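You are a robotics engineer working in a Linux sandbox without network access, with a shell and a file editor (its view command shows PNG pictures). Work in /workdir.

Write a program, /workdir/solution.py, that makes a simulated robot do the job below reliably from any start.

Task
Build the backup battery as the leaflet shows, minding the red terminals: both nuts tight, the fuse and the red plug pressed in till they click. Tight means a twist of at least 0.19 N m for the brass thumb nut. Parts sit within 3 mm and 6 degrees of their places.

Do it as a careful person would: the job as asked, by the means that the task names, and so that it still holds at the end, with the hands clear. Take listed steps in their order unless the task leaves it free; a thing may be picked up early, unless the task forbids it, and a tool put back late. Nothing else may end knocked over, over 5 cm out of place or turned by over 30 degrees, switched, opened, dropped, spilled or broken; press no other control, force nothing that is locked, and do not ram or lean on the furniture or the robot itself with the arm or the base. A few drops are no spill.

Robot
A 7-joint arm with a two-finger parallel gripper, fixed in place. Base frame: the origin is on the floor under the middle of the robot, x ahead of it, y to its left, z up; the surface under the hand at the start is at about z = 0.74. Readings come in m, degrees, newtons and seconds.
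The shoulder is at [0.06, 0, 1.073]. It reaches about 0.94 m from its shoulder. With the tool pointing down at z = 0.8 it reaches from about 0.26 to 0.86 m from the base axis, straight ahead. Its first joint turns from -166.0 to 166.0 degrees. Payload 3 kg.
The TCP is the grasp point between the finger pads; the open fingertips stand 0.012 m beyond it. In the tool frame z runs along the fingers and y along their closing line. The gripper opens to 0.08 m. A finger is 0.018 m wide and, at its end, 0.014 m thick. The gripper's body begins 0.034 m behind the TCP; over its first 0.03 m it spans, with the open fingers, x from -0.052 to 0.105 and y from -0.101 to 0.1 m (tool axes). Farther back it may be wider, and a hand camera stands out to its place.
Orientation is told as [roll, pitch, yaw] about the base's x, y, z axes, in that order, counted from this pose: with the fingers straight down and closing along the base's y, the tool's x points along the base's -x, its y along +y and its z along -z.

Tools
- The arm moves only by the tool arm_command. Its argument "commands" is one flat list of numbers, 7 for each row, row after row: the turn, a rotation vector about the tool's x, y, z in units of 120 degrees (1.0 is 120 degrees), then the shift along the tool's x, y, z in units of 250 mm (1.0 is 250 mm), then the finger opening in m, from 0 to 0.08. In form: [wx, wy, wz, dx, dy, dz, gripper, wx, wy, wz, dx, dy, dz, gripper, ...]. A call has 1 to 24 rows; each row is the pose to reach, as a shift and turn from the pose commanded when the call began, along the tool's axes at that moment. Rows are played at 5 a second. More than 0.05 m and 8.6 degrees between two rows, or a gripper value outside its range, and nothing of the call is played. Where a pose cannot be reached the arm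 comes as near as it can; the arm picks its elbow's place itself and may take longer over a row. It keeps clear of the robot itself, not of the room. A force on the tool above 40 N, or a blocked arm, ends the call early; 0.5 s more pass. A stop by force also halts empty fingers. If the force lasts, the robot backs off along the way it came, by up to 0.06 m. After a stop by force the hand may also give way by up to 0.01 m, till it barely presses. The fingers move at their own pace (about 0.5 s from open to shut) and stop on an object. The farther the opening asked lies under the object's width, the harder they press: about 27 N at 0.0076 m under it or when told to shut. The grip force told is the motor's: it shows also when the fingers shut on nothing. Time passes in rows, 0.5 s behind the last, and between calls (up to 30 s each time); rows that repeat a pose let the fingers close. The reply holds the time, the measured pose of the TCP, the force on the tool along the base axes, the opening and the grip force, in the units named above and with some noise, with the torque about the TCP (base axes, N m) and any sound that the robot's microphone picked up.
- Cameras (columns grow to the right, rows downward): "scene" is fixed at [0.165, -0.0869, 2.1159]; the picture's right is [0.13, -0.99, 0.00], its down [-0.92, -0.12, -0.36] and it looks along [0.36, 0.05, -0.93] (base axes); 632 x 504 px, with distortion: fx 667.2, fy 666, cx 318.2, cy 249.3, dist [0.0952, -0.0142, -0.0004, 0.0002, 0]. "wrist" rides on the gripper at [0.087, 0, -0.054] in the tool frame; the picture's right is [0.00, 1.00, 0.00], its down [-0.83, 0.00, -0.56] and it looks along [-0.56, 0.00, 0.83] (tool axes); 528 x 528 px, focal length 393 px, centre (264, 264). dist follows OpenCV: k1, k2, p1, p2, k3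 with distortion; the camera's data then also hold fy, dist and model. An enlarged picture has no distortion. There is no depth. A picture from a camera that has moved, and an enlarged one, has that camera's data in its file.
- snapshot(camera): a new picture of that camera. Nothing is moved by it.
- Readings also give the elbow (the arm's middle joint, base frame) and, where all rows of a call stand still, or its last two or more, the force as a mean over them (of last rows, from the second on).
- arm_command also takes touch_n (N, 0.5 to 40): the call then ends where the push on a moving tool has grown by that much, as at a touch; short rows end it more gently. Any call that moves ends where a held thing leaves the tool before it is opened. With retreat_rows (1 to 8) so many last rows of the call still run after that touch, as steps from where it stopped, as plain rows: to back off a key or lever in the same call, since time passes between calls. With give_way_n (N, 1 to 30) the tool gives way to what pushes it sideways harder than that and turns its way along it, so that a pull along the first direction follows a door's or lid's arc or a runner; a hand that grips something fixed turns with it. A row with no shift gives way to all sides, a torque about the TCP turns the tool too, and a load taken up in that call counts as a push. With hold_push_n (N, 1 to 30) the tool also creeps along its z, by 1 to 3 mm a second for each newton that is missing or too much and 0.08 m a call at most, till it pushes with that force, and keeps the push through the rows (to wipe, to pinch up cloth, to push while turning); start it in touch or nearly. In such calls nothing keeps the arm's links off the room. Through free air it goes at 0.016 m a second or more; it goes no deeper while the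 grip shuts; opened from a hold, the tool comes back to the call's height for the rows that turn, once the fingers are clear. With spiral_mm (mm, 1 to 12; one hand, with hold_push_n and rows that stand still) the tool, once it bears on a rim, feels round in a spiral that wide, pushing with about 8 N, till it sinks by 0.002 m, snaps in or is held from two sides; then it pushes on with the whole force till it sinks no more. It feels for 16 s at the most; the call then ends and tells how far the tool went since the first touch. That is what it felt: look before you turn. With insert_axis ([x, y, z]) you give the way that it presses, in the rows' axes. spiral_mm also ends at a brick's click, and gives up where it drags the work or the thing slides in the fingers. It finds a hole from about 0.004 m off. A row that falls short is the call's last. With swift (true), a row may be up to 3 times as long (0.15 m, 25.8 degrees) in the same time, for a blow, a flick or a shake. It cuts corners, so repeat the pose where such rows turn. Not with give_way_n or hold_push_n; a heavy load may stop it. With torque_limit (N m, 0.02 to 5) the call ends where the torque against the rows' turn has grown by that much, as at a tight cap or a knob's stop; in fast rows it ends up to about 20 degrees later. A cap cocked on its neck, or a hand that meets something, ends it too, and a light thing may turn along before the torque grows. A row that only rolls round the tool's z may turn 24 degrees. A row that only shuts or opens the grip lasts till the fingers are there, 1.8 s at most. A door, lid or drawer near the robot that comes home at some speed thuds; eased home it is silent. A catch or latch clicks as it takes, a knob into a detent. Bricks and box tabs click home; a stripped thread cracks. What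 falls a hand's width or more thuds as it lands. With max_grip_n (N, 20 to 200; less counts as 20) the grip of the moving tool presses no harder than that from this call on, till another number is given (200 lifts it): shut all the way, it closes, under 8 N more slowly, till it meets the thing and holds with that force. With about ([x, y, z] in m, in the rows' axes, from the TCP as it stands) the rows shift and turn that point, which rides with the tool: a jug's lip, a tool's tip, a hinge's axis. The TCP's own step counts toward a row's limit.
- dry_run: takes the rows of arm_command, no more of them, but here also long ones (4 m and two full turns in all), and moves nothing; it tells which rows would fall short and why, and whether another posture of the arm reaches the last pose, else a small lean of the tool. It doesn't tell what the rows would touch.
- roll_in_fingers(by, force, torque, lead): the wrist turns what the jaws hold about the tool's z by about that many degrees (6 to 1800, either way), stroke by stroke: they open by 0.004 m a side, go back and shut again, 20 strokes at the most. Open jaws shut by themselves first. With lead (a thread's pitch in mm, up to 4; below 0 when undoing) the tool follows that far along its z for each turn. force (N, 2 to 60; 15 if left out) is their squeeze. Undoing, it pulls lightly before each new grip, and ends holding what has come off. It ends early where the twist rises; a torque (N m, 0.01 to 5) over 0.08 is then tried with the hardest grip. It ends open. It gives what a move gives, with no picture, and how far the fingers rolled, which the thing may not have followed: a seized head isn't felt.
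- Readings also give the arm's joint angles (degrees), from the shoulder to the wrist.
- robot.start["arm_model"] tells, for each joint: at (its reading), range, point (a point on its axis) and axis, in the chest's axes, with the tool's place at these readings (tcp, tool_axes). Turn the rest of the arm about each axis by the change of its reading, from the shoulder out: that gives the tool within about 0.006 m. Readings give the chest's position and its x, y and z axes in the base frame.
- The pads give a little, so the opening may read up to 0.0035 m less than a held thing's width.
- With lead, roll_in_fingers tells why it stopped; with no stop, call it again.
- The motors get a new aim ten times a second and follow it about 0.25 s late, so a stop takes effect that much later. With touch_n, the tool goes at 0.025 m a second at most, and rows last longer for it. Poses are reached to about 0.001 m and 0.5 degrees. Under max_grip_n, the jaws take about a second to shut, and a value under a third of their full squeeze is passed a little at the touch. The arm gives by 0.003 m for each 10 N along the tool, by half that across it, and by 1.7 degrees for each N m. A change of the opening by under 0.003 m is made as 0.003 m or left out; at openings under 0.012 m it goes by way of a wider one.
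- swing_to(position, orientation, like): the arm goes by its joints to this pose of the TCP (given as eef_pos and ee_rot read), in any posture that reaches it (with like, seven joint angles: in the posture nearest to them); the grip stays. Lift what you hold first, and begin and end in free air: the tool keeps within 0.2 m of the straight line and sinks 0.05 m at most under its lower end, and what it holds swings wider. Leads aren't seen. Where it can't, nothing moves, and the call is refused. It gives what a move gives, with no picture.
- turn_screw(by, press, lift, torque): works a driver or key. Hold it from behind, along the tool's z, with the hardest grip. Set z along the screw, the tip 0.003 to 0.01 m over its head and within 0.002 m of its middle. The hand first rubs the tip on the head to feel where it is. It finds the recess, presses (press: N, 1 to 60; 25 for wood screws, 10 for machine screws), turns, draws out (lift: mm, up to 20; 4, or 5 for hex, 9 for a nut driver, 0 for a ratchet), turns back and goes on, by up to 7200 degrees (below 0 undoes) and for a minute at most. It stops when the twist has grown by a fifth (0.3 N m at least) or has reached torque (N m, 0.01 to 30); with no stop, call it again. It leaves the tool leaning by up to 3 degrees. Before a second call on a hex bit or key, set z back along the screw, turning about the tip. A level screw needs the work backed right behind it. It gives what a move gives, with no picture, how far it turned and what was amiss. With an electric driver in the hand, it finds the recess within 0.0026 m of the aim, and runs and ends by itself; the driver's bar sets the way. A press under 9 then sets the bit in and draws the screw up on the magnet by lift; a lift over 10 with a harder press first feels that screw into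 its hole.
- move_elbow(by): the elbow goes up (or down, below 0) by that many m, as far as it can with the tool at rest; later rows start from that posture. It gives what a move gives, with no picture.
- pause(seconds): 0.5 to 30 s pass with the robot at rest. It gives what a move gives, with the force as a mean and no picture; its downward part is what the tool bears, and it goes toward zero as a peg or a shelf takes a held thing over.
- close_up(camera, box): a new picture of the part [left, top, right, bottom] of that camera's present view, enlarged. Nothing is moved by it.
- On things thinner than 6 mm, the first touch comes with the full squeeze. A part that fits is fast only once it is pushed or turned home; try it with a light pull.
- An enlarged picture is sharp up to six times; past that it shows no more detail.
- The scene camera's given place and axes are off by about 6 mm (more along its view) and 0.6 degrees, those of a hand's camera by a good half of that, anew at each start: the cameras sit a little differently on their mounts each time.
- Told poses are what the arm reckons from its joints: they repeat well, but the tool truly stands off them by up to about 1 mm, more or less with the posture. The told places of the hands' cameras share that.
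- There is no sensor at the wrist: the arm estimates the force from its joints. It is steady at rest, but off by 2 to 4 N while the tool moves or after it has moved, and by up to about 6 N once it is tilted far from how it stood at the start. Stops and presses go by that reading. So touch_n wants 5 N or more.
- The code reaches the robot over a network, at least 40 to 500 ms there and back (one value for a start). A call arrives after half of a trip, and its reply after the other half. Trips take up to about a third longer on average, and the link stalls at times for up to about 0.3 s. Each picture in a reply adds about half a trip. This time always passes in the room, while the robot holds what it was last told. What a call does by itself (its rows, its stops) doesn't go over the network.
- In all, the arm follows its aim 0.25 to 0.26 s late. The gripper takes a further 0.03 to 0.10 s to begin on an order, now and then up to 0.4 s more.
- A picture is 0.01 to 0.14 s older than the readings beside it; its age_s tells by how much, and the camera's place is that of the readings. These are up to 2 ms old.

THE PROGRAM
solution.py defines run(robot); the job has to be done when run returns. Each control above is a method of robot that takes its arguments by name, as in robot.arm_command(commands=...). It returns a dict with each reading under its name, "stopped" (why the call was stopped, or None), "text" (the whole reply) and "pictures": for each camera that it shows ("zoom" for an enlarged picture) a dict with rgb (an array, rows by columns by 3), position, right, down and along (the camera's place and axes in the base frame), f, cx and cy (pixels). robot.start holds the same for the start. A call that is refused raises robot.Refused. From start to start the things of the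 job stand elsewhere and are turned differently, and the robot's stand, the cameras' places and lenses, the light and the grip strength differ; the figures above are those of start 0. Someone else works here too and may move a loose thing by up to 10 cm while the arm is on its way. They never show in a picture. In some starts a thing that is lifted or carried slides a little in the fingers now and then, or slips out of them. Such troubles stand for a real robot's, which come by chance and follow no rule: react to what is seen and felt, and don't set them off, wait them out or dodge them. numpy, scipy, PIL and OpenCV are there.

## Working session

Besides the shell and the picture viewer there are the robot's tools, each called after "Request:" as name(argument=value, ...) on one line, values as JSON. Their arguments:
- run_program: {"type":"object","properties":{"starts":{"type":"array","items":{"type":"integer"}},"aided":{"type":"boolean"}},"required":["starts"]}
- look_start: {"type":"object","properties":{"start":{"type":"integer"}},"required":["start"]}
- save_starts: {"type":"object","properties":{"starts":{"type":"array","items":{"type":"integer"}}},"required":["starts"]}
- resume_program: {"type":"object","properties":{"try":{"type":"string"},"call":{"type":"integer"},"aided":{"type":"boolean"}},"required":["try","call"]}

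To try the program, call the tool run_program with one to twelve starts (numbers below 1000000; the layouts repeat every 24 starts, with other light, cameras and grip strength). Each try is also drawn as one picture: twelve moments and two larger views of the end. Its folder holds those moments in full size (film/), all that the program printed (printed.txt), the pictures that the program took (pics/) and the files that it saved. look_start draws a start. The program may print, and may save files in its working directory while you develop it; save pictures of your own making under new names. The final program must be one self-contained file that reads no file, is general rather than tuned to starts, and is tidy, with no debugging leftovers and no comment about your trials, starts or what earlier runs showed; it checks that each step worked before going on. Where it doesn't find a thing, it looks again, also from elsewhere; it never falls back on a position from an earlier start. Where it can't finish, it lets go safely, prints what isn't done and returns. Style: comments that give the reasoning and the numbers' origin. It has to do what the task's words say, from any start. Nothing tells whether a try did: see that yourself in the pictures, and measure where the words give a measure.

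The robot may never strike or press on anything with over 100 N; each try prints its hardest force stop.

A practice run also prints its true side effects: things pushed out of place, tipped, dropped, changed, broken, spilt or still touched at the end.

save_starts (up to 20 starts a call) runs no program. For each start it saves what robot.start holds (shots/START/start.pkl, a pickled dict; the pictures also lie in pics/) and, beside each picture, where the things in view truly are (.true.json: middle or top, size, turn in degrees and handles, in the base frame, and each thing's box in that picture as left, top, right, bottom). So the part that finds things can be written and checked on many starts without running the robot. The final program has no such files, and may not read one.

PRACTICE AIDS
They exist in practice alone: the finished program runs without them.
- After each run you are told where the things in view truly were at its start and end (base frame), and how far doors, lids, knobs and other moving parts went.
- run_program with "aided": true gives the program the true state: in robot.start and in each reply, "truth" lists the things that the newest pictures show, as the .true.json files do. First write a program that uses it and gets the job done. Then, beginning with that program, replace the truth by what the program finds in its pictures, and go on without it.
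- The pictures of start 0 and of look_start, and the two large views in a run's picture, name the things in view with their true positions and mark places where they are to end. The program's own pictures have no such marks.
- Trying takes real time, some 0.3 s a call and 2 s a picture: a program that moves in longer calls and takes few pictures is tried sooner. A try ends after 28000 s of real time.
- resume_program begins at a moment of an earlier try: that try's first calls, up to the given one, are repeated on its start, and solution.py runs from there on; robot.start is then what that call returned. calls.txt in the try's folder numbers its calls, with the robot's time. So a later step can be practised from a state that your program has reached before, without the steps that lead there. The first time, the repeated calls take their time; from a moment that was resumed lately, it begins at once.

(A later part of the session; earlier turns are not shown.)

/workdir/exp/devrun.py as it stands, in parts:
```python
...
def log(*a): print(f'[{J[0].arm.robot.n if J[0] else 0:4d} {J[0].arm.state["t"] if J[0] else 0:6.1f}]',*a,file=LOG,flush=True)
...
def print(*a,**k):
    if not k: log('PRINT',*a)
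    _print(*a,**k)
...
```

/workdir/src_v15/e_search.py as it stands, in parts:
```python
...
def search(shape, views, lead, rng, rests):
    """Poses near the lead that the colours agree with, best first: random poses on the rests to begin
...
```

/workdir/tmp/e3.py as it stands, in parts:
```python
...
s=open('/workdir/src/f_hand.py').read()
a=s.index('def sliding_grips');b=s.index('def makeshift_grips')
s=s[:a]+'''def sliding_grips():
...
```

```bash
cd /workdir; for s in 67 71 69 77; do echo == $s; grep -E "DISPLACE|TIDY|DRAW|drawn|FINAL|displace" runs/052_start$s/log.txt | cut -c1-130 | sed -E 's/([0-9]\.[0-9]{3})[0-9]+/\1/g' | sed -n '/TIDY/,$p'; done
```

```text
== 67
[1126 1621.2] TIDY
[1136 1635.8] DRAW rack (0.054, 0.605)
[1153 1662.6]   drawn (2.775e-17, 4.873e-15)
[1163 1677.2] DRAW stand (0.058, 39.234)
[1179 1703.0]   drawn (0.0, 8.316e-15)
[1189 1715.3] DRAW rail (0.091, 32.479)
[1206 1738.9]   drawn (2.775e-17, 1.274e-14)
[1216 1750.7] DRAW holder (0.071, 7.529)
[1233 1774.3]   drawn (1.110e-16, 4.974e-15)
[1270 1829.0] FINAL rack [0.69 0.24 0.75] (0.000, 0.188)
[1270 1829.0] FINAL stand [ 0.72 -0.24  0.76] (0.014, 167.631)
[1270 1829.0] FINAL rail [ 0.56 -0.16  0.75] (0.019, 167.697)
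[1270 1829.0] FINAL holder [ 0.61 -0.27  0.75] (0.000, 0.472)
== 71
[1026 1543.7] TIDY
[1036 1558.4] DRAW rack (0.077, 26.473)
[1053 1587.3]   drawn (2.288e-16, 4.536e-15)
[1063 1602.7] DRAW stand (0.090, 12.308)
[1079 1629.5]   drawn (1.110e-16, 2.347e-15)
[1098 1657.5] DRAW holder (0.097, 0.481)
[1115 1683.4]   drawn (5.551e-17, 1.644e-16)
[1152 1740.2] FINAL rack [0.61 0.23 0.75] (0.001, 0.515)
[1152 1740.2] FINAL stand [ 0.72 -0.22  0.76] (0.001, 179.367)
[1152 1740.2] FINAL rail [ 0.61 -0.18  0.75] (0.037, 165.525)
[1152 1740.2] FINAL holder [ 0.62 -0.27  0.75] (0.001, 0.008)
== 69
[1839 2881.1] TIDY
[1849 2897.4] DRAW rack (0.075, 36.104)
[1866 2928.7]   drawn (5.551e-17, 4.207e-15)
[1885 2958.0] DRAW rail (0.055, 16.500)
[1902 2990.4]   drawn (1.665e-16, 1.260e-14)
[1912 3004.6] DRAW holder (0.073, 0.880)
[1929 3034.7]   drawn (1.922e-16, 3.642e-15)
[1966 3097.6] FINAL rack [0.48 0.65 0.75] (0.000, 0.149)
[1966 3097.6] FINAL stand [0.86 0.41 0.76] (0.000, 0.137)
[1966 3097.6] FINAL rail [0.73 0.35 0.75] (0.001, 0.141)
[1966 3097.6] FINAL holder [0.84 0.28 0.75] (0.000, 0.041)
== 77
[1393 2175.8] TIDY
[1403 2189.3] DRAW rack (0.077, 18.695)
[1420 2213.5]   drawn (1.570e-16, 8.862e-16)
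[1430 2228.8] DRAW stand (0.068, 33.852)
[1446 2253.4]   drawn (1.241e-16, 1.347e-14)
[1456 2266.6] DRAW rail (0.048, 2.658)
[1473 2289.4]   drawn (1.241e-16, 2.457e-15)
[1519 2361.4] FINAL rack [0.27 0.63 0.75] (0.002, 4.097)
[1519 2361.4] FINAL stand [0.7  0.38 0.76] (0.002, 176.760)
[1519 2361.4] FINAL rail [0.56 0.33 0.75] (0.000, 1.173)
[1519 2361.4] FINAL holder [0.69 0.3  0.75] (0.036, 13.601)
```

```bash
cd /workdir; grep -n "right nut" runs/052_start74/log.txt | head -5 | cut -c1-200; awk '/VERIFY the left nut/{c++} c>=2' runs/052_start74/log.txt | cut -c1-230 | head -40
```

```text
206:[ 679  967.7] plan the right nut at [ 0.53 -0.02  0.75] w 25.0 tcp [ 0.   0.  18.8] lean 0>0 seat cost 0.6 0.6s
208:[ 689  983.2] PRINT the right nut: the nut seems to have been moved
209:[ 689  983.2] plan the right nut at [ 0.53 -0.02  0.75] w 25.0 tcp [ 0.   0.  18.8] lean 0>0 seat cost 0.6 0.5s
212:[ 703  999.4] PRINT the right nut: the nut isn't where it was
213:[ 703  999.4] plan the right nut at [0.51 0.04 0.75] w 25.0 tcp [ 0.   0.  18.8] lean 0>0 seat cost 0.6 0.4s
[ 679  967.7] VERIFY the left nut True 0.76 0.70
[ 679  967.7] checkpoint 12 real 983
[ 679  967.7] plan the right nut at [ 0.53 -0.02  0.75] w 25.0 tcp [ 0.   0.  18.8] lean 0>0 seat cost 0.6 0.6s
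[ 685  977.4]   inspect [0.67 0.73] [-0.52 -0.44 -0.  ]mm [-0. -0.  0.]deg lift -0.0 tilt 0
[ 689  983.2] PRINT the right nut: the nut seems to have been moved
[ 689  983.2] plan the right nut at [ 0.53 -0.02  0.75] w 25.0 tcp [ 0.   0.  18.8] lean 0>0 seat cost 0.6 0.5s
[ 693  986.0]   recover nut [ 0.53 -0.02  0.75] shows (np.float64(-0.999999220641364), np.float64(2.366351454540565))
[ 703  999.4]   found [0.51 0.04 0.75] [0.49 0.69] lift -0.0 tilt 0
[ 703  999.4] PRINT the right nut: the nut isn't where it was
[ 703  999.4] plan the right nut at [0.51 0.04 0.75] w 25.0 tcp [ 0.   0.  18.8] lean 0>0 seat cost 0.6 0.4s
[ 708 1010.2]   inspect [0.61 0.71] [-0.48 -0.34 -0.  ]mm [-0.  0. -0.]deg lift -0.0 tilt 0
[ 716 1021.5]    ! arm_command stopped in row 3: the held thing left the tool; the commanded pose is now the measured one F [0.8, -0.9, 0.9] g 0.0 None []
[ 717 1023.0]    ! arm_command None F [0.8, -0.9, 0.9] g 0.0602 thud, thud ['heard: thud, thud']
[ 717 1024.6]   recover nut [0.51 0.04 0.75] shows (np.float64(-0.9999590960228263), np.float64(0.007799556055298242))
[ 769 1098.0] PRINT the right nut: a nut is nowhere to be seen
[ 769 1098.0] plan the right nut NONE 0.0s
[ 769 1098.0] RECONSIDER [] [array([0.93, 0.25, 0.86])]
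[ 811 1163.3]   now [('leaflet', array([0.93, 0.24, 0.86]))] 20
[ 811 1163.3] plan the right nut NONE 0.0s
[ 811 1163.3] RECONSIDER [] [array([0.93, 0.24, 0.86])]
[ 853 1230.8]   now [('leaflet', array([0.93, 0.25, 0.86]))] 20
[ 853 1230.8] plan the right nut NONE 0.0s
[ 853 1230.8] RECONSIDER [] [array([0.93, 0.25, 0.86])]
[ 895 1299.2]   now [('leaflet', array([0.93, 0.25, 0.86]))] 20
[ 895 1299.2] plan the right nut NONE 0.0s
[ 895 1299.2] RECONSIDER [] [array([0.93, 0.25, 0.86])]
[ 937 1365.0]   now [('leaflet', array([0.93, 0.25, 0.86]))] 20
[ 937 1365.0] plan the right nut NONE 0.0s
[ 937 1365.0] RECONSIDER [] [array([0.93, 0.25, 0.86])]
[ 979 1428.2]   now [('leaflet', array([0.93, 0.25, 0.86]))] 20
[ 979 1428.2] plan the right nut NONE 0.0s
[ 979 1428.2] RECONSIDER [] [array([0.93, 0.25, 0.86])]
[1021 1497.4]   now [('leaflet', array([0.93, 0.24, 0.86]))] 20
[1021 1497.4] plan the right nut NONE 0.0s
[1021 1497.4] RECONSIDER [] [array([0.93, 0.24, 0.86])]
[1063 1561.7]   now [('leaflet', array([0.93, 0.24, 0.86]))] 20
[1063 1561.7] plan the right nut NONE 0.0s
[1063 1561.7] RECONSIDER [] [array([0.93, 0.24, 0.86])]
[1105 1631.4]   now [('leaflet', array([0.93, 0.25, 0.86]))] 20
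[1105 1631.4] plan the right nut NONE 0.0s
```

```bash
cd /workdir; awk '/plan cell 3/{c=1} c' runs/052_start72/log.txt | cut -c1-230 | head -50
```

```text
[  80  121.2] plan cell 3 at [0.62 0.33 0.79] w 56.0 tcp [ 0.   0.  85.8] lean 0>0 seat cost 0.3 1.7s
[  86  131.8]   inspect [0.61 0.51] [ 0.14  0.4  -0.88]mm [-0.11  0.28 -0.54]deg lift -1.0 tilt 0
[  96  144.6]   load 0.62 [ 0.03 -0.49  0.73]mm [0.05 0.25 0.15]deg g 0.0558 28.1
[  98  147.0]    ! swing_to the held thing left the tool; the commanded pose is now the measured one F [4.3, -8.7, 0.8] g 0.0 thud ['heard: thud']
[  99  149.8]   recover cell [0.64 0.27 0.79] shows (np.float64(0.0), np.float64(0.0))
[ 108  162.4]   found [0.63 0.32 0.79] [0.72 0.63] lift -0.0 tilt 0
[ 108  162.4] PRINT cell 3: the cell slipped out of the fingers
[ 108  162.4] plan cell 3 at [0.63 0.32 0.79] w 56.0 tcp [ 0.   0.  85.8] lean 0>0 seat cost 0.3 1.0s
[ 113  172.3]   inspect [0.69 0.51] [-0.24 -0.06 -0.84]mm [-0.17  0.32  0.02]deg lift -1.0 tilt 0
[ 123  185.5]   load 0.63 [ 0.48 -0.3  -0.89]mm [0.22 0.28 0.07]deg g 0.0558 28.2
[ 127  192.4]   load 0.68 [ 0.25 -0.11  0.32]mm [ 0.01 -0.08 -0.13]deg g 0.0558 27.5
[ 127  192.4]   battery 0.51 [ 0.41 -0.89  1.24]mm [0.06 0.03 0.08]deg
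[ 130  199.1]   load 0.72 [0.53 0.2  0.02]mm [ 0.01 -0.17  0.08]deg g 0.0558 28.3
[ 130  199.1]   battery 0.48 [ 0.22  0.34 -0.95]mm [-0.06  0.28 -0.06]deg
[ 144  212.8]   battery 0.50 [-0.31 -0.   -0.04]mm [ 0.08 -0.11 -0.  ]deg
[ 144  212.8]   sits [-0.9   0.15  1.12]mm [-0.15  0.71  0.18]deg
[ 144  212.8] VERIFY cell 3 True 0.61 0.66
[ 144  212.8] checkpoint 2 real 246
[ 144  212.8] plan cell 2 at [0.76 0.17 0.79] w 56.0 tcp [ 0.   0.  85.8] lean 0>0 seat cost 0.3 0.6s
[ 150  221.3]   inspect [0.78 0.55] [ 0.37  0.15 -0.  ]mm [-0.    0.   -0.12]deg lift -0.0 tilt 0
[ 160  234.6]   load 0.76 [-1.27 -0.4  -1.32]mm [-0.13  0.29 -0.18]deg g 0.0558 28.0
[ 164  240.7]   load 0.64 [-0.37 -0.32 -0.21]mm [ 0.07 -0.09  0.14]deg g 0.0558 28.0
[ 164  240.7]   battery 0.45 [-0.21  0.28  0.66]mm [-0.02 -0.2  -0.06]deg
[ 167  247.5]   load 0.74 [0.46 0.26 0.07]mm [-0.12 -0.25  0.1 ]deg g 0.0558 27.9
[ 167  247.5]   battery 0.58 [ 0.03  0.13 -0.99]mm [-0.14  0.07 -0.01]deg
[ 179  259.6]   battery 0.52 [ 0.01 -0.01 -0.57]mm [-0.03  0.04  0.02]deg
[ 179  259.6]   sits [-0.97  0.81  1.57]mm [ 0.51  0.64 -0.35]deg
[ 179  259.6] VERIFY cell 2 True 0.58 0.74
[ 179  259.6] checkpoint 3 real 289
[ 179  259.6] plan cell 4 at [0.58 0.11 0.79] w 56.0 tcp [ 0.58  0.   85.74] lean 12>12 seat cost 0.3 0.2s
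[ 185  268.5]   inspect [0.71 0.47] [-0.51 -0.2  -0.94]mm [ 0.06 -0.13  0.04]deg lift -1.0 tilt 0
[ 195  281.2]   load 0.72 [ 0.07  0.6  -0.12]mm [ 0.12 -0.48  0.09]deg g 0.0558 27.9
[ 200  287.9]   load 0.66 [ 0.06  0.3  -0.12]mm [ 0.01  0.02 -0.02]deg g 0.0558 27.9
[ 200  287.9]   battery 0.48 [ 0.49 -0.87  1.3 ]mm [ 0.14 -0.08  0.03]deg
[ 203  295.3]   load 0.61 [-0.49 -0.05  0.49]mm [0.04 0.3  0.05]deg g 0.0558 28.5
[ 203  295.3]   battery 0.43 [ 0.51  0.23 -0.77]mm [-0.02  0.02  0.01]deg
[ 219  311.4]   battery 0.47 [-0.35 -0.01 -0.05]mm [-0.03  0.06  0.05]deg
[ 219  311.4]   sits [1.55 0.55 0.93]mm [ 0.2  -0.91 -0.02]deg
[ 219  311.4] VERIFY cell 4 True 0.61 0.67
[ 219  311.4] checkpoint 4 real 342
[ 219  311.4] plan the left divider at [0.68 0.08 0.8 ] w 16.0 tcp [-0.29  0.   92.78] lean 6>6 seat cost 0.0 2.0s
[ 225  324.1]   inspect [0.87 0.58] [-0.66 -0.21 -0.21]mm [ 0.22  1.8  -0.16]deg lift 5.6 tilt 2
[ 235  337.0]   load 0.72 [  1.07   0.51 -18.17]mm [ 0.   -0.5   0.15]deg g 0.0149 27.9
[ 237  339.3]    ! swing_to the held thing left the tool; the commanded pose is now the measured one F [1.2, -0.5, 0.4] g 0.0 thud, thud ['heard: thud, thud']
[ 238  340.9]    ! arm_command None F [1.3, 0.5, -0.8] g 0.0595 thud ['heard: thud']
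[ 238  342.5]   recover divider [ 0.64 -0.08  0.79] shows (np.float64(0.8041608977729089), np.float64(1.1333083807859894))
[ 289  409.3] PRINT the left divider: a divider is nowhere to be seen
[ 289  409.3] plan the left divider at [0.67 0.12 0.8 ] w 16.0 tcp [-0.29  0.   92.78] lean 6>6 seat cost 0.0 1.3s
[ 294  422.1]   inspect [0.97 0.57] [-0.25 -0.21 -0.86]mm [ 0.25 -1.27 -0.19]deg lift 5.0 tilt 1
[ 304  434.9]   load 0.75 [ 0.21 -0.48 -0.15]mm [-0.06  0.09  0.17]deg g 0.0161 28.4
```

```bash
cd /workdir; sed -n 706,720p runs/052_start74/calls.txt; sed -n 232,240p runs/052_start72/calls.txt; ls runs/052_start72/*.jpg | sed -n 20,32p; grep -h -B3 "left the tool" runs/0[3-5]*/log.txt | grep -E "load|left the tool" | cut -c1-130 | tail -90
```

```text
706 1010.2 s arm_command
707 1010.3 s snapshot
708 1010.5 s close_up
709 1013.5 s arm_command
710 1014.5 s arm_command
711 1016.5 s arm_command
712 1017.4 s arm_command
713 1018.6 s arm_command
714 1020.1 s arm_command
715 1021.5 s arm_command
716 1023.0 s arm_command
717 1024.6 s arm_command
718 1026.0 s arm_command
719 1027.5 s swing_to
720 1028.5 s arm_command
232 334.3 s arm_command
233 335.8 s arm_command
234 337.0 s arm_command
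235 337.2 s close_up
236 339.3 s arm_command
237 340.9 s swing_to
238 342.5 s arm_command
239 345.5 s swing_to
240 346.6 s arm_command
runs/052_start72/v0164_bat.jpg
runs/052_start72/v0164_load.jpg
runs/052_start72/v0167_bat.jpg
runs/052_start72/v0179_bat.jpg
runs/052_start72/v0179_ver.jpg
runs/052_start72/v0185_insp.jpg
runs/052_start72/v0195_load.jpg
runs/052_start72/v0200_bat.jpg
runs/052_start72/v0203_bat.jpg
runs/052_start72/v0219_bat.jpg
runs/052_start72/v0219_ver.jpg
runs/052_start72/v0225_insp.jpg
runs/052_start72/v0235_load.jpg
[ 190  256.7]   load 0.74 [ 0.37 -0.75 -0.46]mm [-0.14 -0.15  0.17]deg g 0.0562 29.1
[ 192  258.9]    ! swing_to the held thing left the tool; the commanded pose is now the measured one F [-0.8, -0.5, -0.4] g 0.0 th
[ 262  377.4]   load 0.34 [-0.2   0.24  0.58]mm [-0.2   0.08 -0.14]deg g 0.027 29.4
[ 264  379.1]    ! swing_to the held thing left the tool; the commanded pose is now the measured one F [0.3, -0.9, -4.0] g 0.0 thu
[1079 1472.8]   load 0.58 [-1.91 -0.18  4.06]mm [0.1  0.34 0.33]deg g 0.0299 28.9
[1081 1475.0]    ! swing_to the held thing left the tool; the commanded pose is now the measured one F [-1.3, 1.9, 0.5] g 0.0 thud
[ 381  507.4]    ! arm_command stopped in row 3: the held thing left the tool; the commanded pose is now the measured one F [0.2, 
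[  58   97.7]    ! arm_command stopped in row 2: the held thing left the tool; the commanded pose is now the measured one F [-0.6,
[ 125  188.6]    ! arm_command stopped in row 3: the held thing left the tool; the commanded pose is now the measured one F [-1.0,
[ 150  222.5]   load 0.58 [-0.32 -0.13 -0.04]mm [0.18 0.13 0.07]deg g 0.0561 30.4
[ 152  224.8]    ! swing_to the held thing left the tool; the commanded pose is now the measured one F [-0.9, 0.9, 0.2] g 0.0 thud
[ 203  301.6]    ! arm_command stopped in row 3: the held thing left the tool; the commanded pose is now the measured one F [-0.4,
[ 228  338.6]   load 0.41 [0.38 0.6  0.27]mm [0.18 0.12 0.06]deg g 0.027 29.6
[ 230  340.4]    ! swing_to the held thing left the tool; the commanded pose is now the measured one F [-0.3, -2.6, -1.9] g 0.0 No
[ 128  186.8]    ! arm_command stopped in row 1: the held thing left the tool; the commanded pose is now the measured one F [-0.1,
[  95  146.9]    ! arm_command stopped in row 3: the held thing left the tool; the commanded pose is now the measured one F [0.6, 
[ 730 1506.8]   load 0.65 [0.69 0.87 0.47]mm [ 0.02 -0.22  0.05]deg g 0.0561 26.8
[ 732 1509.2]    ! swing_to the held thing left the tool; the commanded pose is now the measured one F [6.3, 0.5, 0.2] g 0.0 thud 
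[ 890 1752.3]   load 0.78 [-0.97  0.86  0.49]mm [-0.03  0.22 -0.02]deg g 0.054 27.1
[ 892 1754.8]    ! swing_to the held thing left the tool; the commanded pose is now the measured one F [3.0, -4.0, 2.0] g 0.0 thud
[1382 2533.0]    ! arm_command stopped in row 3: the held thing left the tool; the commanded pose is now the measured one F [2.0, 
[ 128  227.6]   load 0.73 [-0.95  0.18 -0.2 ]mm [-0.18  0.32 -0.06]deg g 0.0561 39.9
[ 130  230.2]    ! swing_to the held thing left the tool; the commanded pose is now the measured one F [6.0, -3.7, 0.3] g 0.0 thud
[ 155  275.4]   load 0.71 [-1.61 -0.06  1.64]mm [-0.35  0.65  0.34]deg g 0.0558 40.5
[ 157  278.6]    ! swing_to the held thing left the tool; the commanded pose is now the measured one F [0.8, -1.0, 3.1] g 0.0 thud
[ 883 1554.0]    ! arm_command stopped in row 3: the held thing left the tool; the commanded pose is now the measured one F [-0.8,
[ 708 1009.2]   load 0.10 [-0.  0. -0.]mm [0. 0. 0.]deg g 0.0136 0.0
[ 709 1009.2]    ! arm_command stopped in row 1: the held thing left the tool; the commanded pose is now the measured one F [0.4, 
[ 388  601.1]   load 0.86 [0.89 0.74 0.26]mm [0.15 0.1  0.01]deg g 0.0133 32.2
[ 390  603.7]    ! swing_to the held thing left the tool; the commanded pose is now the measured one F [-6.4, 12.2, 1.5] g 0.0 thu
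[ 382  499.0]   load 0.78 [ 0.07  0.49 -0.78]mm [ 0.02 -0.31  0.17]deg g 0.0131 37.1
[ 384  500.7]    ! swing_to the held thing left the tool; the commanded pose is now the measured one F [2.7, -3.9, -6.1] g 0.0 thu
[ 444  578.9]   load 0.82 [-0.26 -0.6  -0.03]mm [0.19 0.08 0.06]deg g 0.0131 37.2
[ 446  581.1]    ! arm_command stopped in row 9: the held thing left the tool; the commanded pose is now the measured one F [-2.1,
[ 865 1184.8]   load 0.74 [ 0.34  0.3  -0.02]mm [-0.16 -0.18  0.04]deg g 0.0289 0.4
[ 867 1186.6]    ! swing_to the held thing left the tool; the commanded pose is now the measured one F [-1.1, 0.5, -2.2] g 0.0 thu
[ 180  262.9]   load 0.65 [-0.86 -0.25  1.08]mm [ 0.35  0.12 -0.13]deg g 0.0271 44.8
[ 183  268.4]    ! arm_command stopped in row 5: the held thing left the tool; the commanded pose is now the measured one F [1.7, 
[ 449  628.8]   load 0.82 [ 0.27 -0.04  0.73]mm [-0.53  0.12 -0.07]deg g 0.013 45.2
[ 451  631.2]    ! swing_to the held thing left the tool; the commanded pose is now the measured one F [-1.3, -2.6, -2.5] g 0.0 th
[ 493  698.3]   load 0.80 [0.57 1.02 0.98]mm [-0.53  0.06  0.04]deg g 0.0238 32.3
[ 494  698.3]    ! arm_command stopped in row 3: the held thing left the tool; the commanded pose is now the measured one F [0.5, 
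[ 911 1391.1]   load 0.66 [-0.97 -0.58 -1.95]mm [-0.13 -0.2   0.22]deg g 0.0288 32.2
[ 913 1393.4]    ! arm_command stopped in row 7: the held thing left the tool; the commanded pose is now the measured one F [0.2, 
[  58   89.9]    ! arm_command stopped in row 3: the held thing left the tool; the commanded pose is now the measured one F [-0.1,
[  60   93.3]   load 0.62 [ -4.4    1.89 -23.49]mm [1.23 0.52 8.35]deg g 0.0412 31.1
[  62   95.9]    ! swing_to the held thing left the tool; the commanded pose is now the measured one F [1.0, 0.1, -2.0] g 0.0 thud
[ 419  581.9]   load 0.68 [-1.22 -4.42 -3.51]mm [ 0.27  6.29 -7.29]deg g 0.0609 24.3
[ 423  604.7]    ! arm_command stopped in row 7: the held thing left the tool; the commanded pose is now the measured one F [0.1, 
[ 197  300.5]    ! arm_command stopped in row 3: the held thing left the tool; the commanded pose is now the measured one F [-2.4,
[ 396  581.1]    ! arm_command stopped in row 3: the held thing left the tool; the commanded pose is now the measured one F [-0.5,
[ 100  139.9]   load 0.72 [-0.51  0.13  0.13]mm [ 0.1   0.3  -0.19]deg g 0.0561 27.3
[ 101  139.9]    ! arm_command stopped in row 5: the held thing left the tool; the commanded pose is now the measured one F [0.2, 
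[ 408  566.0]    ! arm_command stopped in row 2: the held thing left the tool; the commanded pose is now the measured one F [-0.6,
[  98  153.0]   load 0.67 [-1.12  0.14 -0.01]mm [ 0.3   0.28 -0.13]deg g 0.0561 25.9
[  99  153.0]    ! arm_command stopped in row 3: the held thing left the tool; the commanded pose is now the measured one F [-1.9,
[  99  154.6] PRINT cell 3: stopped on the way: stopped in row 3: the held thing left the tool; the commanded pose is now the meas
[ 308  446.0]    ! arm_command stopped in row 3: the held thing left the tool; the commanded pose is now the measured one F [0.5, 
[ 133  248.0]   load 0.52 [ 0.56 -1.09 -0.55]mm [-0.35  0.24 -0.05]deg g 0.027 28.4
[ 135  250.5]    ! swing_to the held thing left the tool; the commanded pose is now the measured one F [0.3, 1.9, -0.6] g 0.0 thud
[ 247  440.7]   load 0.77 [-0.52  1.17  0.09]mm [ 0.42 -0.24 -0.25]deg g 0.0562 27.6
[ 250  449.3]    ! arm_command stopped in row 2: the held thing left the tool; the commanded pose is now the measured one F [4.2, 
[  95  149.0]    ! arm_command stopped in row 3: the held thing left the tool; the commanded pose is now the measured one F [-0.2,
[ 495  714.7]   load 0.60 [0.59 0.47 0.15]mm [ 0.44 -0.17  0.02]deg g 0.012 32.9
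[ 496  714.7]    ! arm_command stopped in row 3: the held thing left the tool; the commanded pose is now the measured one F [-1.0,
[ 550  796.9]   load 0.69 [-0.05 -0.21 -0.38]mm [-0.09 -0.22  0.05]deg g 0.0237 32.9
[ 551  796.9]    ! arm_command stopped in row 4: the held thing left the tool; the commanded pose is now the measured one F [-0.8,
[ 739 1123.5]   load 0.78 [ 0.46  0.06 -0.96]mm [-0.22 -0.06 -0.02]deg g 0.0237 32.3
[ 740 1123.5]    ! arm_command stopped in row 5: the held thing left the tool; the commanded pose is now the measured one F [0.0, 
[ 221  296.5]    ! arm_command stopped in row 3: the held thing left the tool; the commanded pose is now the measured one F [-0.8,
[ 804 1132.2]    ! arm_command stopped in row 3: the held thing left the tool; the commanded pose is now the measured one F [-2.2,
[ 509  719.9]    ! arm_command stopped in row 3: the held thing left the tool; the commanded pose is now the measured one F [1.1, 
[ 423  586.1]   load 0.74 [ 0.87 -1.39  0.65]mm [-0.24  0.52 -0.26]deg g 0.0139 27.7
[ 426  590.9]    ! arm_command stopped in row 5: the held thing left the tool; the commanded pose is now the measured one F [-0.9,
[ 920 1292.7]   load 0.65 [ 0.93 -0.32 -0.8 ]mm [-0.02  0.13  0.18]deg g 0.0289 37.7
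[ 922 1295.6]    ! swing_to the held thing left the tool; the commanded pose is now the measured one F [-0.3, 2.3, -2.6] g 0.0 thu
[  96  144.6]   load 0.62 [ 0.03 -0.49  0.73]mm [0.05 0.25 0.15]deg g 0.0558 28.1
[  98  147.0]    ! swing_to the held thing left the tool; the commanded pose is now the measured one F [4.3, -8.7, 0.8] g 0.0 thud
[ 235  337.0]   load 0.72 [  1.07   0.51 -18.17]mm [ 0.   -0.5   0.15]deg g 0.0149 27.9
[ 237  339.3]    ! swing_to the held thing left the tool; the commanded pose is now the measured one F [1.2, -0.5, 0.4] g 0.0 thud
[ 246  350.9]    ! arm_command stopped in row 2: the held thing left the tool; the commanded pose is now the measured one F [1.1, 
[ 347  487.3]   load 0.83 [-0.94 -1.02 -0.05]mm [ 0.01  0.22 -0.01]deg g 0.013 43.3
[ 348  487.3]    ! arm_command stopped in row 3: the held thing left the tool; the commanded pose is now the measured one F [0.0, 
[ 716 1021.5]    ! arm_command stopped in row 3: the held thing left the tool; the commanded pose is now the measured one F [0.8, 
[  96  155.0]   load 0.58 [ 0.63  1.93 -1.04]mm [-0.28  0.65  0.08]deg g 0.0558 44.8
[  97  155.0]    ! arm_command stopped in row 4: the held thing left the tool; the commanded pose is now the measured one F [-0.5,
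[ 521  881.5]   load 0.69 [ 0.62 -0.39  0.48]mm [-0.   -0.14 -0.02]deg g 0.0536 44.5
[ 542  909.6]    ! arm_command stopped in row 3: the held thing left the tool; the commanded pose is now the measured one F [0.5, 
[1104 1750.5]   load 0.74 [ 0.75 -2.1   1.19]mm [ 1.41  0.12 -1.03]deg g 0.0279 44.7
[1106 1752.5]    ! arm_command stopped in row 10: the held thing left the tool; the commanded pose is now the measured one F [-0.4
```

View /workdir/runs/052_start72/film.png

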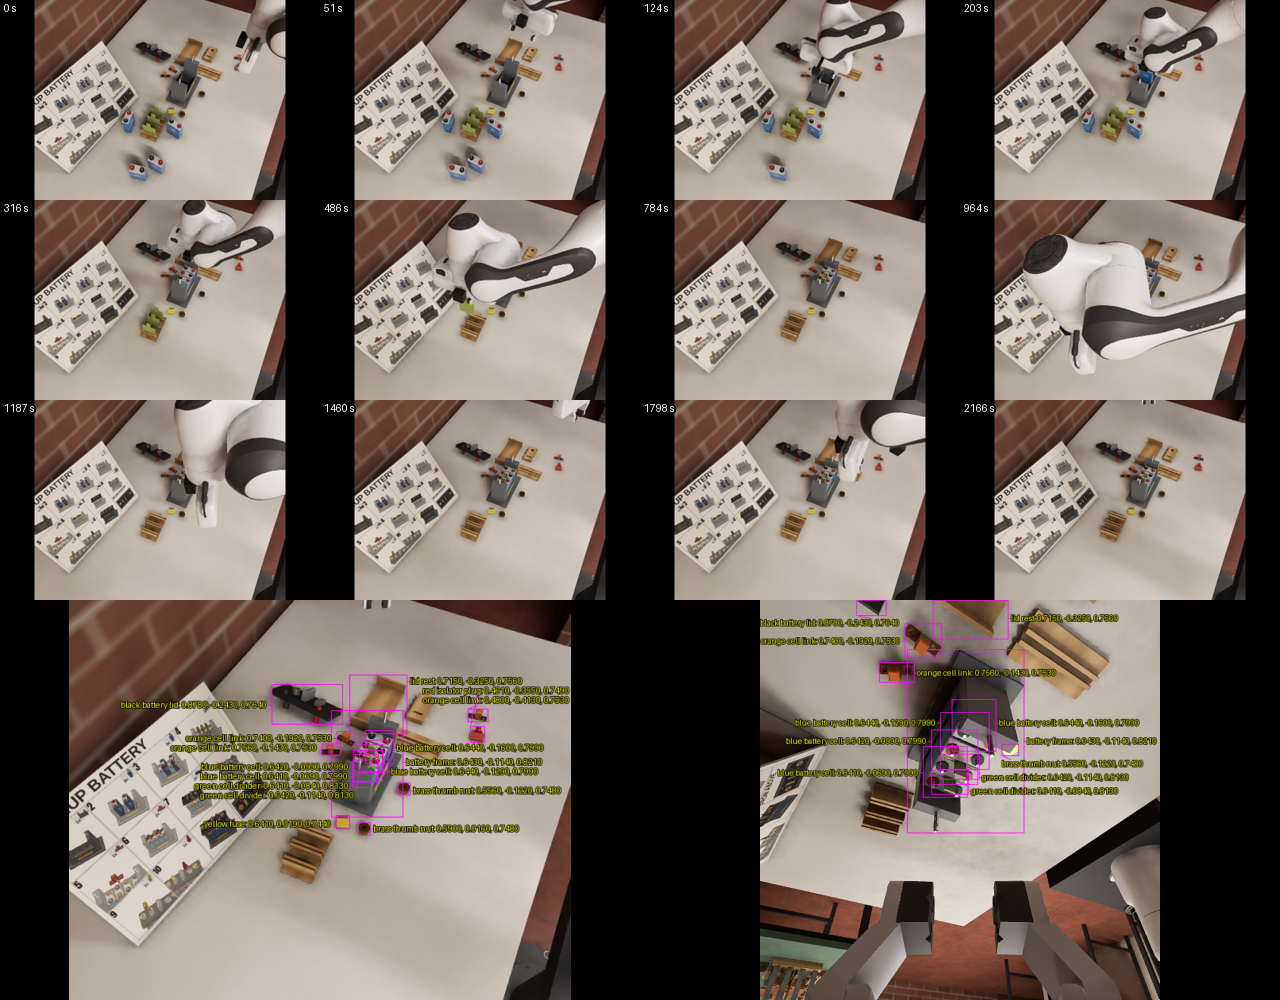

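```bash
cd /workdir; cat > exp/slipstat.py <<'EOF'
import glob,re,numpy as np
V=lambda s:np.array(s.split(),float)
rows=[];slides=[]
for f in sorted(glob.glob('/workdir/runs/0[3-9]*/log.txt')):
    L=open(f).read().split('\n');name=None;grip=0
    for i,l in enumerate(L):
        m=re.search(r'\] plan (.*?) at \[(.*?)\] w ([\d.]+)',l)
        if m: name=next(k for k in('cell','divider','link','lid','nut','fuse','plug') if k in m[1]);w=float(m[3])
        m=re.search(r'load ([\d.]+) \[(.*?)\]mm \[(.*?)\]deg g ([\d.]+) ([\d.]+)',l)
        if m:
            grip=float(m[5]);d=V(m[2])
            if np.linalg.norm(d)>6:
                nxt=next((x for x in L[i+1:i+12] if re.search('left the tool|VERIFY|PRINT|\] plan',x)),'')
                slides.append(f"{f[14:27]:14s}{name:8s} w{w:4.0f} e{m[1]} {d} g{m[4]} -> {nxt[14:80]}")
        if 'left the tool' in l and 'PRINT' not in l:
            blk='\n'.join(L[i:i+6]);a=re.search(r'recover (\w+) \[(.*?)\]',blk);b=re.search(r'found \[(.*?)\]',blk)
            phase='swing' if 'swing' in l else 'lift' if 'inspect' in L[i-1] else 'rows'
            if a: rows.append((a[1],phase,round(float(np.linalg.norm((V(b[1])-V(a[2]))[:2])),2) if b else 9,w,f[14:27]))
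for n in('cell','divider','link','lid','nut','fuse','plug'):
    for ph in('lift','rows','swing'):
        r=[(x[2],x[3]) for x in rows if x[:2]==(n,ph)]
        if r: print(n,ph,' '.join('%.2f(w%.0f)'%x for x in sorted(r)))
print([x for x in rows if x[2]>.25]);print('\n'.join(slides));print(len(glob.glob('/workdir/runs/0[3-9]*/log.txt')))
EOF
python3 exp/slipstat.py 2>/dev/null
```

```text
cell lift 0.00(w56) 0.01(w56) 0.07(w56) 0.08(w56) 0.09(w56) 0.09(w56) 0.10(w56) 0.11(w56)
cell rows 0.09(w27) 0.10(w56) 0.11(w56) 0.16(w56) 0.20(w56) 9.00(w56)
cell swing 0.05(w56) 0.07(w56) 0.09(w56) 0.10(w56) 0.10(w56) 0.12(w27) 0.13(w56) 0.14(w56) 0.16(w56) 0.18(w27) 0.18(w56) 0.21(w27) 0.21(w56)
divider lift 0.00(w16) 0.01(w16) 0.01(w16) 0.06(w16)
divider rows 0.00(w56)
divider swing 0.00(w56) 9.00(w16)
link lift 0.00(w14) 0.00(w14) 0.00(w14) 0.01(w14) 0.01(w14)
link rows 0.00(w14) 0.03(w14) 0.12(w14)
link swing 0.00(w14) 0.07(w14) 0.08(w14) 0.12(w14)
lid lift 0.02(w12) 0.02(w12)
lid rows 0.02(w64) 0.04(w12)
lid swing 0.08(w12)
nut lift 0.00(w25) 0.00(w25) 0.00(w25) 0.00(w25) 0.01(w25) 9.00(w25)
nut rows 0.00(w25) 0.04(w25) 0.09(w25) 0.21(w25)
nut swing 0.12(w25)
fuse lift 0.00(w56)
fuse rows 0.05(w29)
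fuse swing 0.02(w29)
plug rows 0.12(w30)
plug swing 0.06(w30) 0.11(w30) 0.13(w30)
[('cell', 'rows', 9, 56.0, '043_start62/l'), ('divider', 'swing', 9, 16.0, '052_start72/l'), ('nut', 'lift', 9, 25.0, '052_start74/l')]
030_start24/l link     w  14 e0.75 [ 0.88  1.07 -6.66] g0.0125 -> VERIFY the rear link True 0.66 0.93
030_start27/l divider  w  16 e0.80 [ -0.24   0.45 -16.64] g0.015 -> VERIFY the right divider True 0.61 0.74
030_start27/l link     w  14 e0.85 [  0.13  -0.37 -10.33] g0.0129 -> VERIFY the right front link True 0.73 0.90
031_start29/l divider  w  16 e0.84 [  0.93  -0.49 -18.29] g0.0148 -> VERIFY the right divider True 0.52 0.90
032_start26/l divider  w  16 e0.76 [ 5.86 -0.9   1.94] g0.016 -> VERIFY the left divider True 0.55 0.95
032_start29/l divider  w  16 e0.85 [  1.83   0.72 -13.38] g0.0151 -> VERIFY the right divider True 0.64 0.79
032_start29/l link     w  14 e0.79 [ 0.48  1.22 -6.46] g0.0129 -> VERIFY the left front link True 0.64 0.82
033_start49/l divider  w  16 e0.73 [ 0.58 -0.58 -6.92] g0.0152 -> VERIFY the middle divider True 0.74 0.80
033_start51/l cell     w  56 e0.81 [  0.6   -0.57 -20.99] g0.0414 -> VERIFY cell 2 True 0.53 0.67
033_start51/l divider  w  16 e0.79 [ 6.92 -0.58  1.76] g0.0156 -> VERIFY the left divider True 0.65 0.87
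033_start55/l divider  w  55 e0.77 [-11.01  -0.58   0.09] g0.0538 -> plan the middle divider at [ 0.61 -0.27  0.76] w 55.0 tcp [ 1.87  
033_start55/l divider  w  55 e0.77 [-12.16  -0.33  -0.39] g0.0538 -> plan the middle divider at [ 0.61 -0.27  0.76] w 55.0 tcp [ 5.89  
033_start55/l divider  w  55 e0.76 [-6.94  0.1  -0.3 ] g0.0538 -> VERIFY the middle divider True 0.70 0.97
033_start59/l divider  w  55 e0.77 [10.24  0.04  0.04] g0.0538 -> VERIFY the middle divider False 0.27 1.00
033_start59/l divider  w  55 e0.77 [11.13 -0.32  0.05] g0.0538 -> PRINT the middle divider: it won't go in
033_start59/l divider  w  55 e0.74 [12.01  0.71 -0.7 ] g0.0538 -> plan the middle divider NONE 0.7s
033_start59/l divider  w  55 e0.75 [11.74  0.12 -0.16] g0.0538 -> plan the middle divider NONE 0.7s
033_start59/l divider  w  55 e0.75 [11.38  0.25 -0.56] g0.0538 -> plan the middle divider NONE 0.7s
033_start59/l divider  w  55 e0.75 [11.34  0.54 -0.18] g0.0538 -> plan the middle divider NONE 0.7s
033_start59/l divider  w  55 e0.77 [11.42  0.29 -0.65] g0.0538 -> plan the middle divider NONE 1.0s
033_start59/l divider  w  55 e0.75 [11.73  0.96 -0.54] g0.0538 -> plan the middle divider NONE 0.8s
033_start59/l divider  w  55 e0.74 [ 1.195e+01  8.100e-01 -1.000e-02] g0.0538 -> plan the middle divider NONE 0.8s
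033_start59/l divider  w  55 e0.74 [11.24 -0.2  -0.22] g0.0538 -> plan the middle divider NONE 0.9s
033_start59/l divider  w  55 e0.76 [11.88 -0.52 -0.64] g0.0538 -> plan the middle divider NONE 0.7s
033_start59/l divider  w  55 e0.76 [11.49 -0.18 -0.23] g0.0538 -> plan the middle divider NONE 0.7s
033_start59/l divider  w  55 e0.75 [11.16  0.07 -0.03] g0.0538 -> plan the middle divider NONE 0.7s
033_start59/l divider  w  55 e0.75 [11.49  0.43 -0.3 ] g0.0538 -> plan the middle divider NONE 0.7s
033_start59/l divider  w  55 e0.75 [11.92  0.33  0.04] g0.0538 -> PRINT SKIPPED the middle divider the middle divider isn't in its p
034_start82/l divider  w  16 e0.79 [ 6.   -0.55  2.27] g0.0158 -> PRINT the middle divider: the divider has shifted in the fingers
034_start83/l divider  w  16 e0.80 [ 6.39 -0.09  2.42] g0.016 -> VERIFY the left divider True 0.66 0.89
034_start83/l fuse     w   9 e0.40 [-0.22 -9.29  1.18] g0.0085 -> PRINT the fuse: the fuse has shifted in the fingers
034_start83/l fuse     w   9 e0.43 [ 0.14 15.03  2.82] g0.0085 -> PRINT the fuse: the fuse has shifted in the fingers
034_start83/l fuse     w   9 e0.40 [ -0.42 -12.72  -3.15] g0.0083 -> 
034_start83/l fuse     w   9 e0.40 [ 0.93 16.49  2.22] g0.0083 -> 
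035_start101/ cell     w  56 e0.64 [ -2.96  -0.52 -23.39] g0.0415 -> VERIFY cell 1 True 0.55 0.69
035_start104/ cell     w  56 e0.74 [-0.32  0.36 -7.11] g0.0559 -> VERIFY cell 2 True 0.62 0.71
035_start107/ cell     w  64 e0.45 [-10.01   8.37   1.45] g0.0564 -> plan cell 4 at [ 0.39 -0.35  0.75] w 56.0 tcp [ 7.12  0.   81.17] 
037_start13/l cell     w  34 e0.49 [-1.51  0.36  6.3 ] g0.0299 -> plan cell 4 at [0.22 0.47 0.77] w 27.0 tcp [ 0.    1.87 78.08] lea
037_start16/l divider  w  16 e0.79 [ 6.35 -0.14  1.27] g0.0159 -> VERIFY the left divider True 0.72 0.96
037_start17/l fuse     w  29 e0.65 [-19.76   0.78   3.05] g0.0282 -> 
037_start17/l fuse     w  29 e0.58 [14.79 -0.91  6.36] g0.0282 -> 
037_start17/l fuse     w  29 e0.60 [-11.34  -0.34   1.57] g0.0282 -> PRINT the fuse: it won't go in
038_start106/ divider  w  16 e0.81 [ 5.85 -1.37  2.74] g0.016 -> VERIFY the left divider True 0.63 0.97
038_start123/ divider  w  16 e0.75 [6.35 0.25 3.01] g0.016 -> VERIFY the left divider True 0.59 0.95
038_start123/ fuse     w  29 e0.79 [-7.1   0.39  1.2 ] g0.0283 -> PRINT the fuse: it won't go in
038_start18/l divider  w  16 e0.85 [ -1.02   0.27 -14.88] g0.0148 -> VERIFY the right divider True 0.64 0.82
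038_start20/l lid      w  58 e0.66 [ 3.54 -3.38 -3.92] g0.056 -> plan the lid at [0.41 0.32 0.76] w 12.0 tcp [ 0.   0.  33.8] lean 
038_start20/l lid      w  58 e0.74 [ 2.99 -1.48 -5.93] g0.0557 -> plan the lid at [0.41 0.32 0.76] w 12.0 tcp [ 0.   0.  33.8] lean 
039_start147/ cell     w  56 e0.73 [  0.17  -0.56 -10.38] g0.0558 -> VERIFY cell 1 True 0.57 0.66
039_start147/ divider  w  16 e0.80 [ 6.86 -0.26  0.55] g0.0159 -> VERIFY the left divider True 0.71 0.93
039_start21/l link     w  18 e0.35 [-19.76   4.83   5.61] g0.0133 -> plan the right front link at [0.39 0.34 0.75] w 14.0 tcp [ 0.    1
039_start22/l divider  w  16 e0.77 [-6.88 -0.67  1.79] g0.016 -> PRINT the left divider: the divider has shifted in the fingers
039_start23/l cell     w  56 e0.50 [ -1.74   2.33 -24.24] g0.0414 -> VERIFY cell 1 True 0.55 0.60
040_start100/ divider  w  16 e0.75 [-6.37 -0.27  2.45] g0.0154 -> VERIFY the middle divider True 0.72 0.90
040_start50/l fuse     w  29 e0.63 [ 6.93 -0.22 -1.01] g0.0281 -> PRINT the fuse: the fuse has shifted in the fingers
040_start50/l fuse     w  29 e0.65 [-10.44   0.86   2.95] g0.0281 -> plan the fuse at [ 0.61 -0.3   0.76] w 29.0 tcp [ 0.   0.  27.8] l
040_start50/l fuse     w  29 e0.67 [ 7.74 -0.17  0.22] g0.0281 -> plan the fuse at [ 0.61 -0.3   0.76] w 29.0 tcp [ 0.   0.  27.8] l
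040_start53/l cell     w  56 e0.62 [ -4.4    1.89 -23.49] g0.0412 ->    ! swing_to the held thing left the tool; the commanded pose is 
041_start107/ divider  w  16 e0.77 [6.23 1.09 2.25] g0.0159 -> VERIFY the left divider True 0.63 0.87
041_start36/l cell     w  56 e0.66 [ -1.89   0.55 -19.56] g0.0524 -> PRINT cell 3: a fuse lies 0.044 m from where it was
041_start36/l cell     w  56 e0.52 [13.89 -0.37  0.93] g0.0524 -> VERIFY cell 3 True 0.48 0.57
041_start36/l cell     w  56 e0.52 [ -1.83   0.65 -24.37] g0.0415 -> PRINT cell 4: a fuse lies 0.000 m from where it was
041_start36/l cell     w  56 e0.50 [-14.97  -0.16   1.31] g0.0415 -> VERIFY cell 4 True 0.48 0.67
041_start36/l divider  w  16 e0.77 [ 0.95  0.26 -6.88] g0.0153 -> VERIFY the left divider True 0.56 0.85
042_start107/ divider  w  16 e0.73 [ -0.11   1.09 -16.24] g0.015 -> VERIFY the right divider True 0.71 0.86
042_start36/l divider  w  16 e0.79 [5.75 0.46 1.86] g0.0153 -> VERIFY the right divider True 0.59 0.98
042_start76/l divider  w  16 e0.76 [-6.68 -0.76  1.26] g0.0154 -> VERIFY the middle divider True 0.69 0.86
047_start64/l divider  w  16 e0.74 [6.15 0.02 0.78] g0.016 -> VERIFY the left divider True 0.58 0.87
047_start64/l plug     w  30 e0.58 [-3.1  -0.38  5.78] g0.03 -> VERIFY the plug True 0.59 0.99
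047_start65/l cell     w  56 e0.70 [-11.6   -0.09  -0.36] g0.0559 -> plan cell 4 at [ 0.55 -0.12  0.79] w 56.0 tcp [ 0.58  0.   85.24] 
049_start67/l divider  w  16 e0.79 [ 6.33 -0.35  1.64] g0.016 -> VERIFY the left divider True 0.49 0.88
049_start67/l divider  w  16 e0.64 [-0.59 -0.24 -6.37] g0.015 -> VERIFY the right divider True 0.56 0.88
049_start70/l lid      w  12 e0.60 [ 0.76 24.73 18.52] g0.0119 -> plan the lid at [0.48 0.35 0.76] w 12.0 tcp [ 0.    0.58 33.74] le
052_start67/l cell     w  56 e0.57 [ -0.13  -0.25 -20.48] g0.0413 -> VERIFY cell 1 True 0.51 0.58
052_start71/l divider  w  16 e0.82 [6.82 0.52 2.04] g0.0161 -> VERIFY the middle divider True 0.64 0.81
052_start72/l divider  w  16 e0.72 [  1.07   0.51 -18.17] g0.0149 ->    ! swing_to the held thing left the tool; the commanded pose is 
052_start77/l cell     w  56 e0.59 [-0.58  2.09 -6.56] g0.0558 -> PRINT cell 2: the arm fell short
052_start77/l divider  w  16 e0.65 [-6.51  0.2  -0.97] g0.015 -> VERIFY the right divider True 0.58 0.92
101
```

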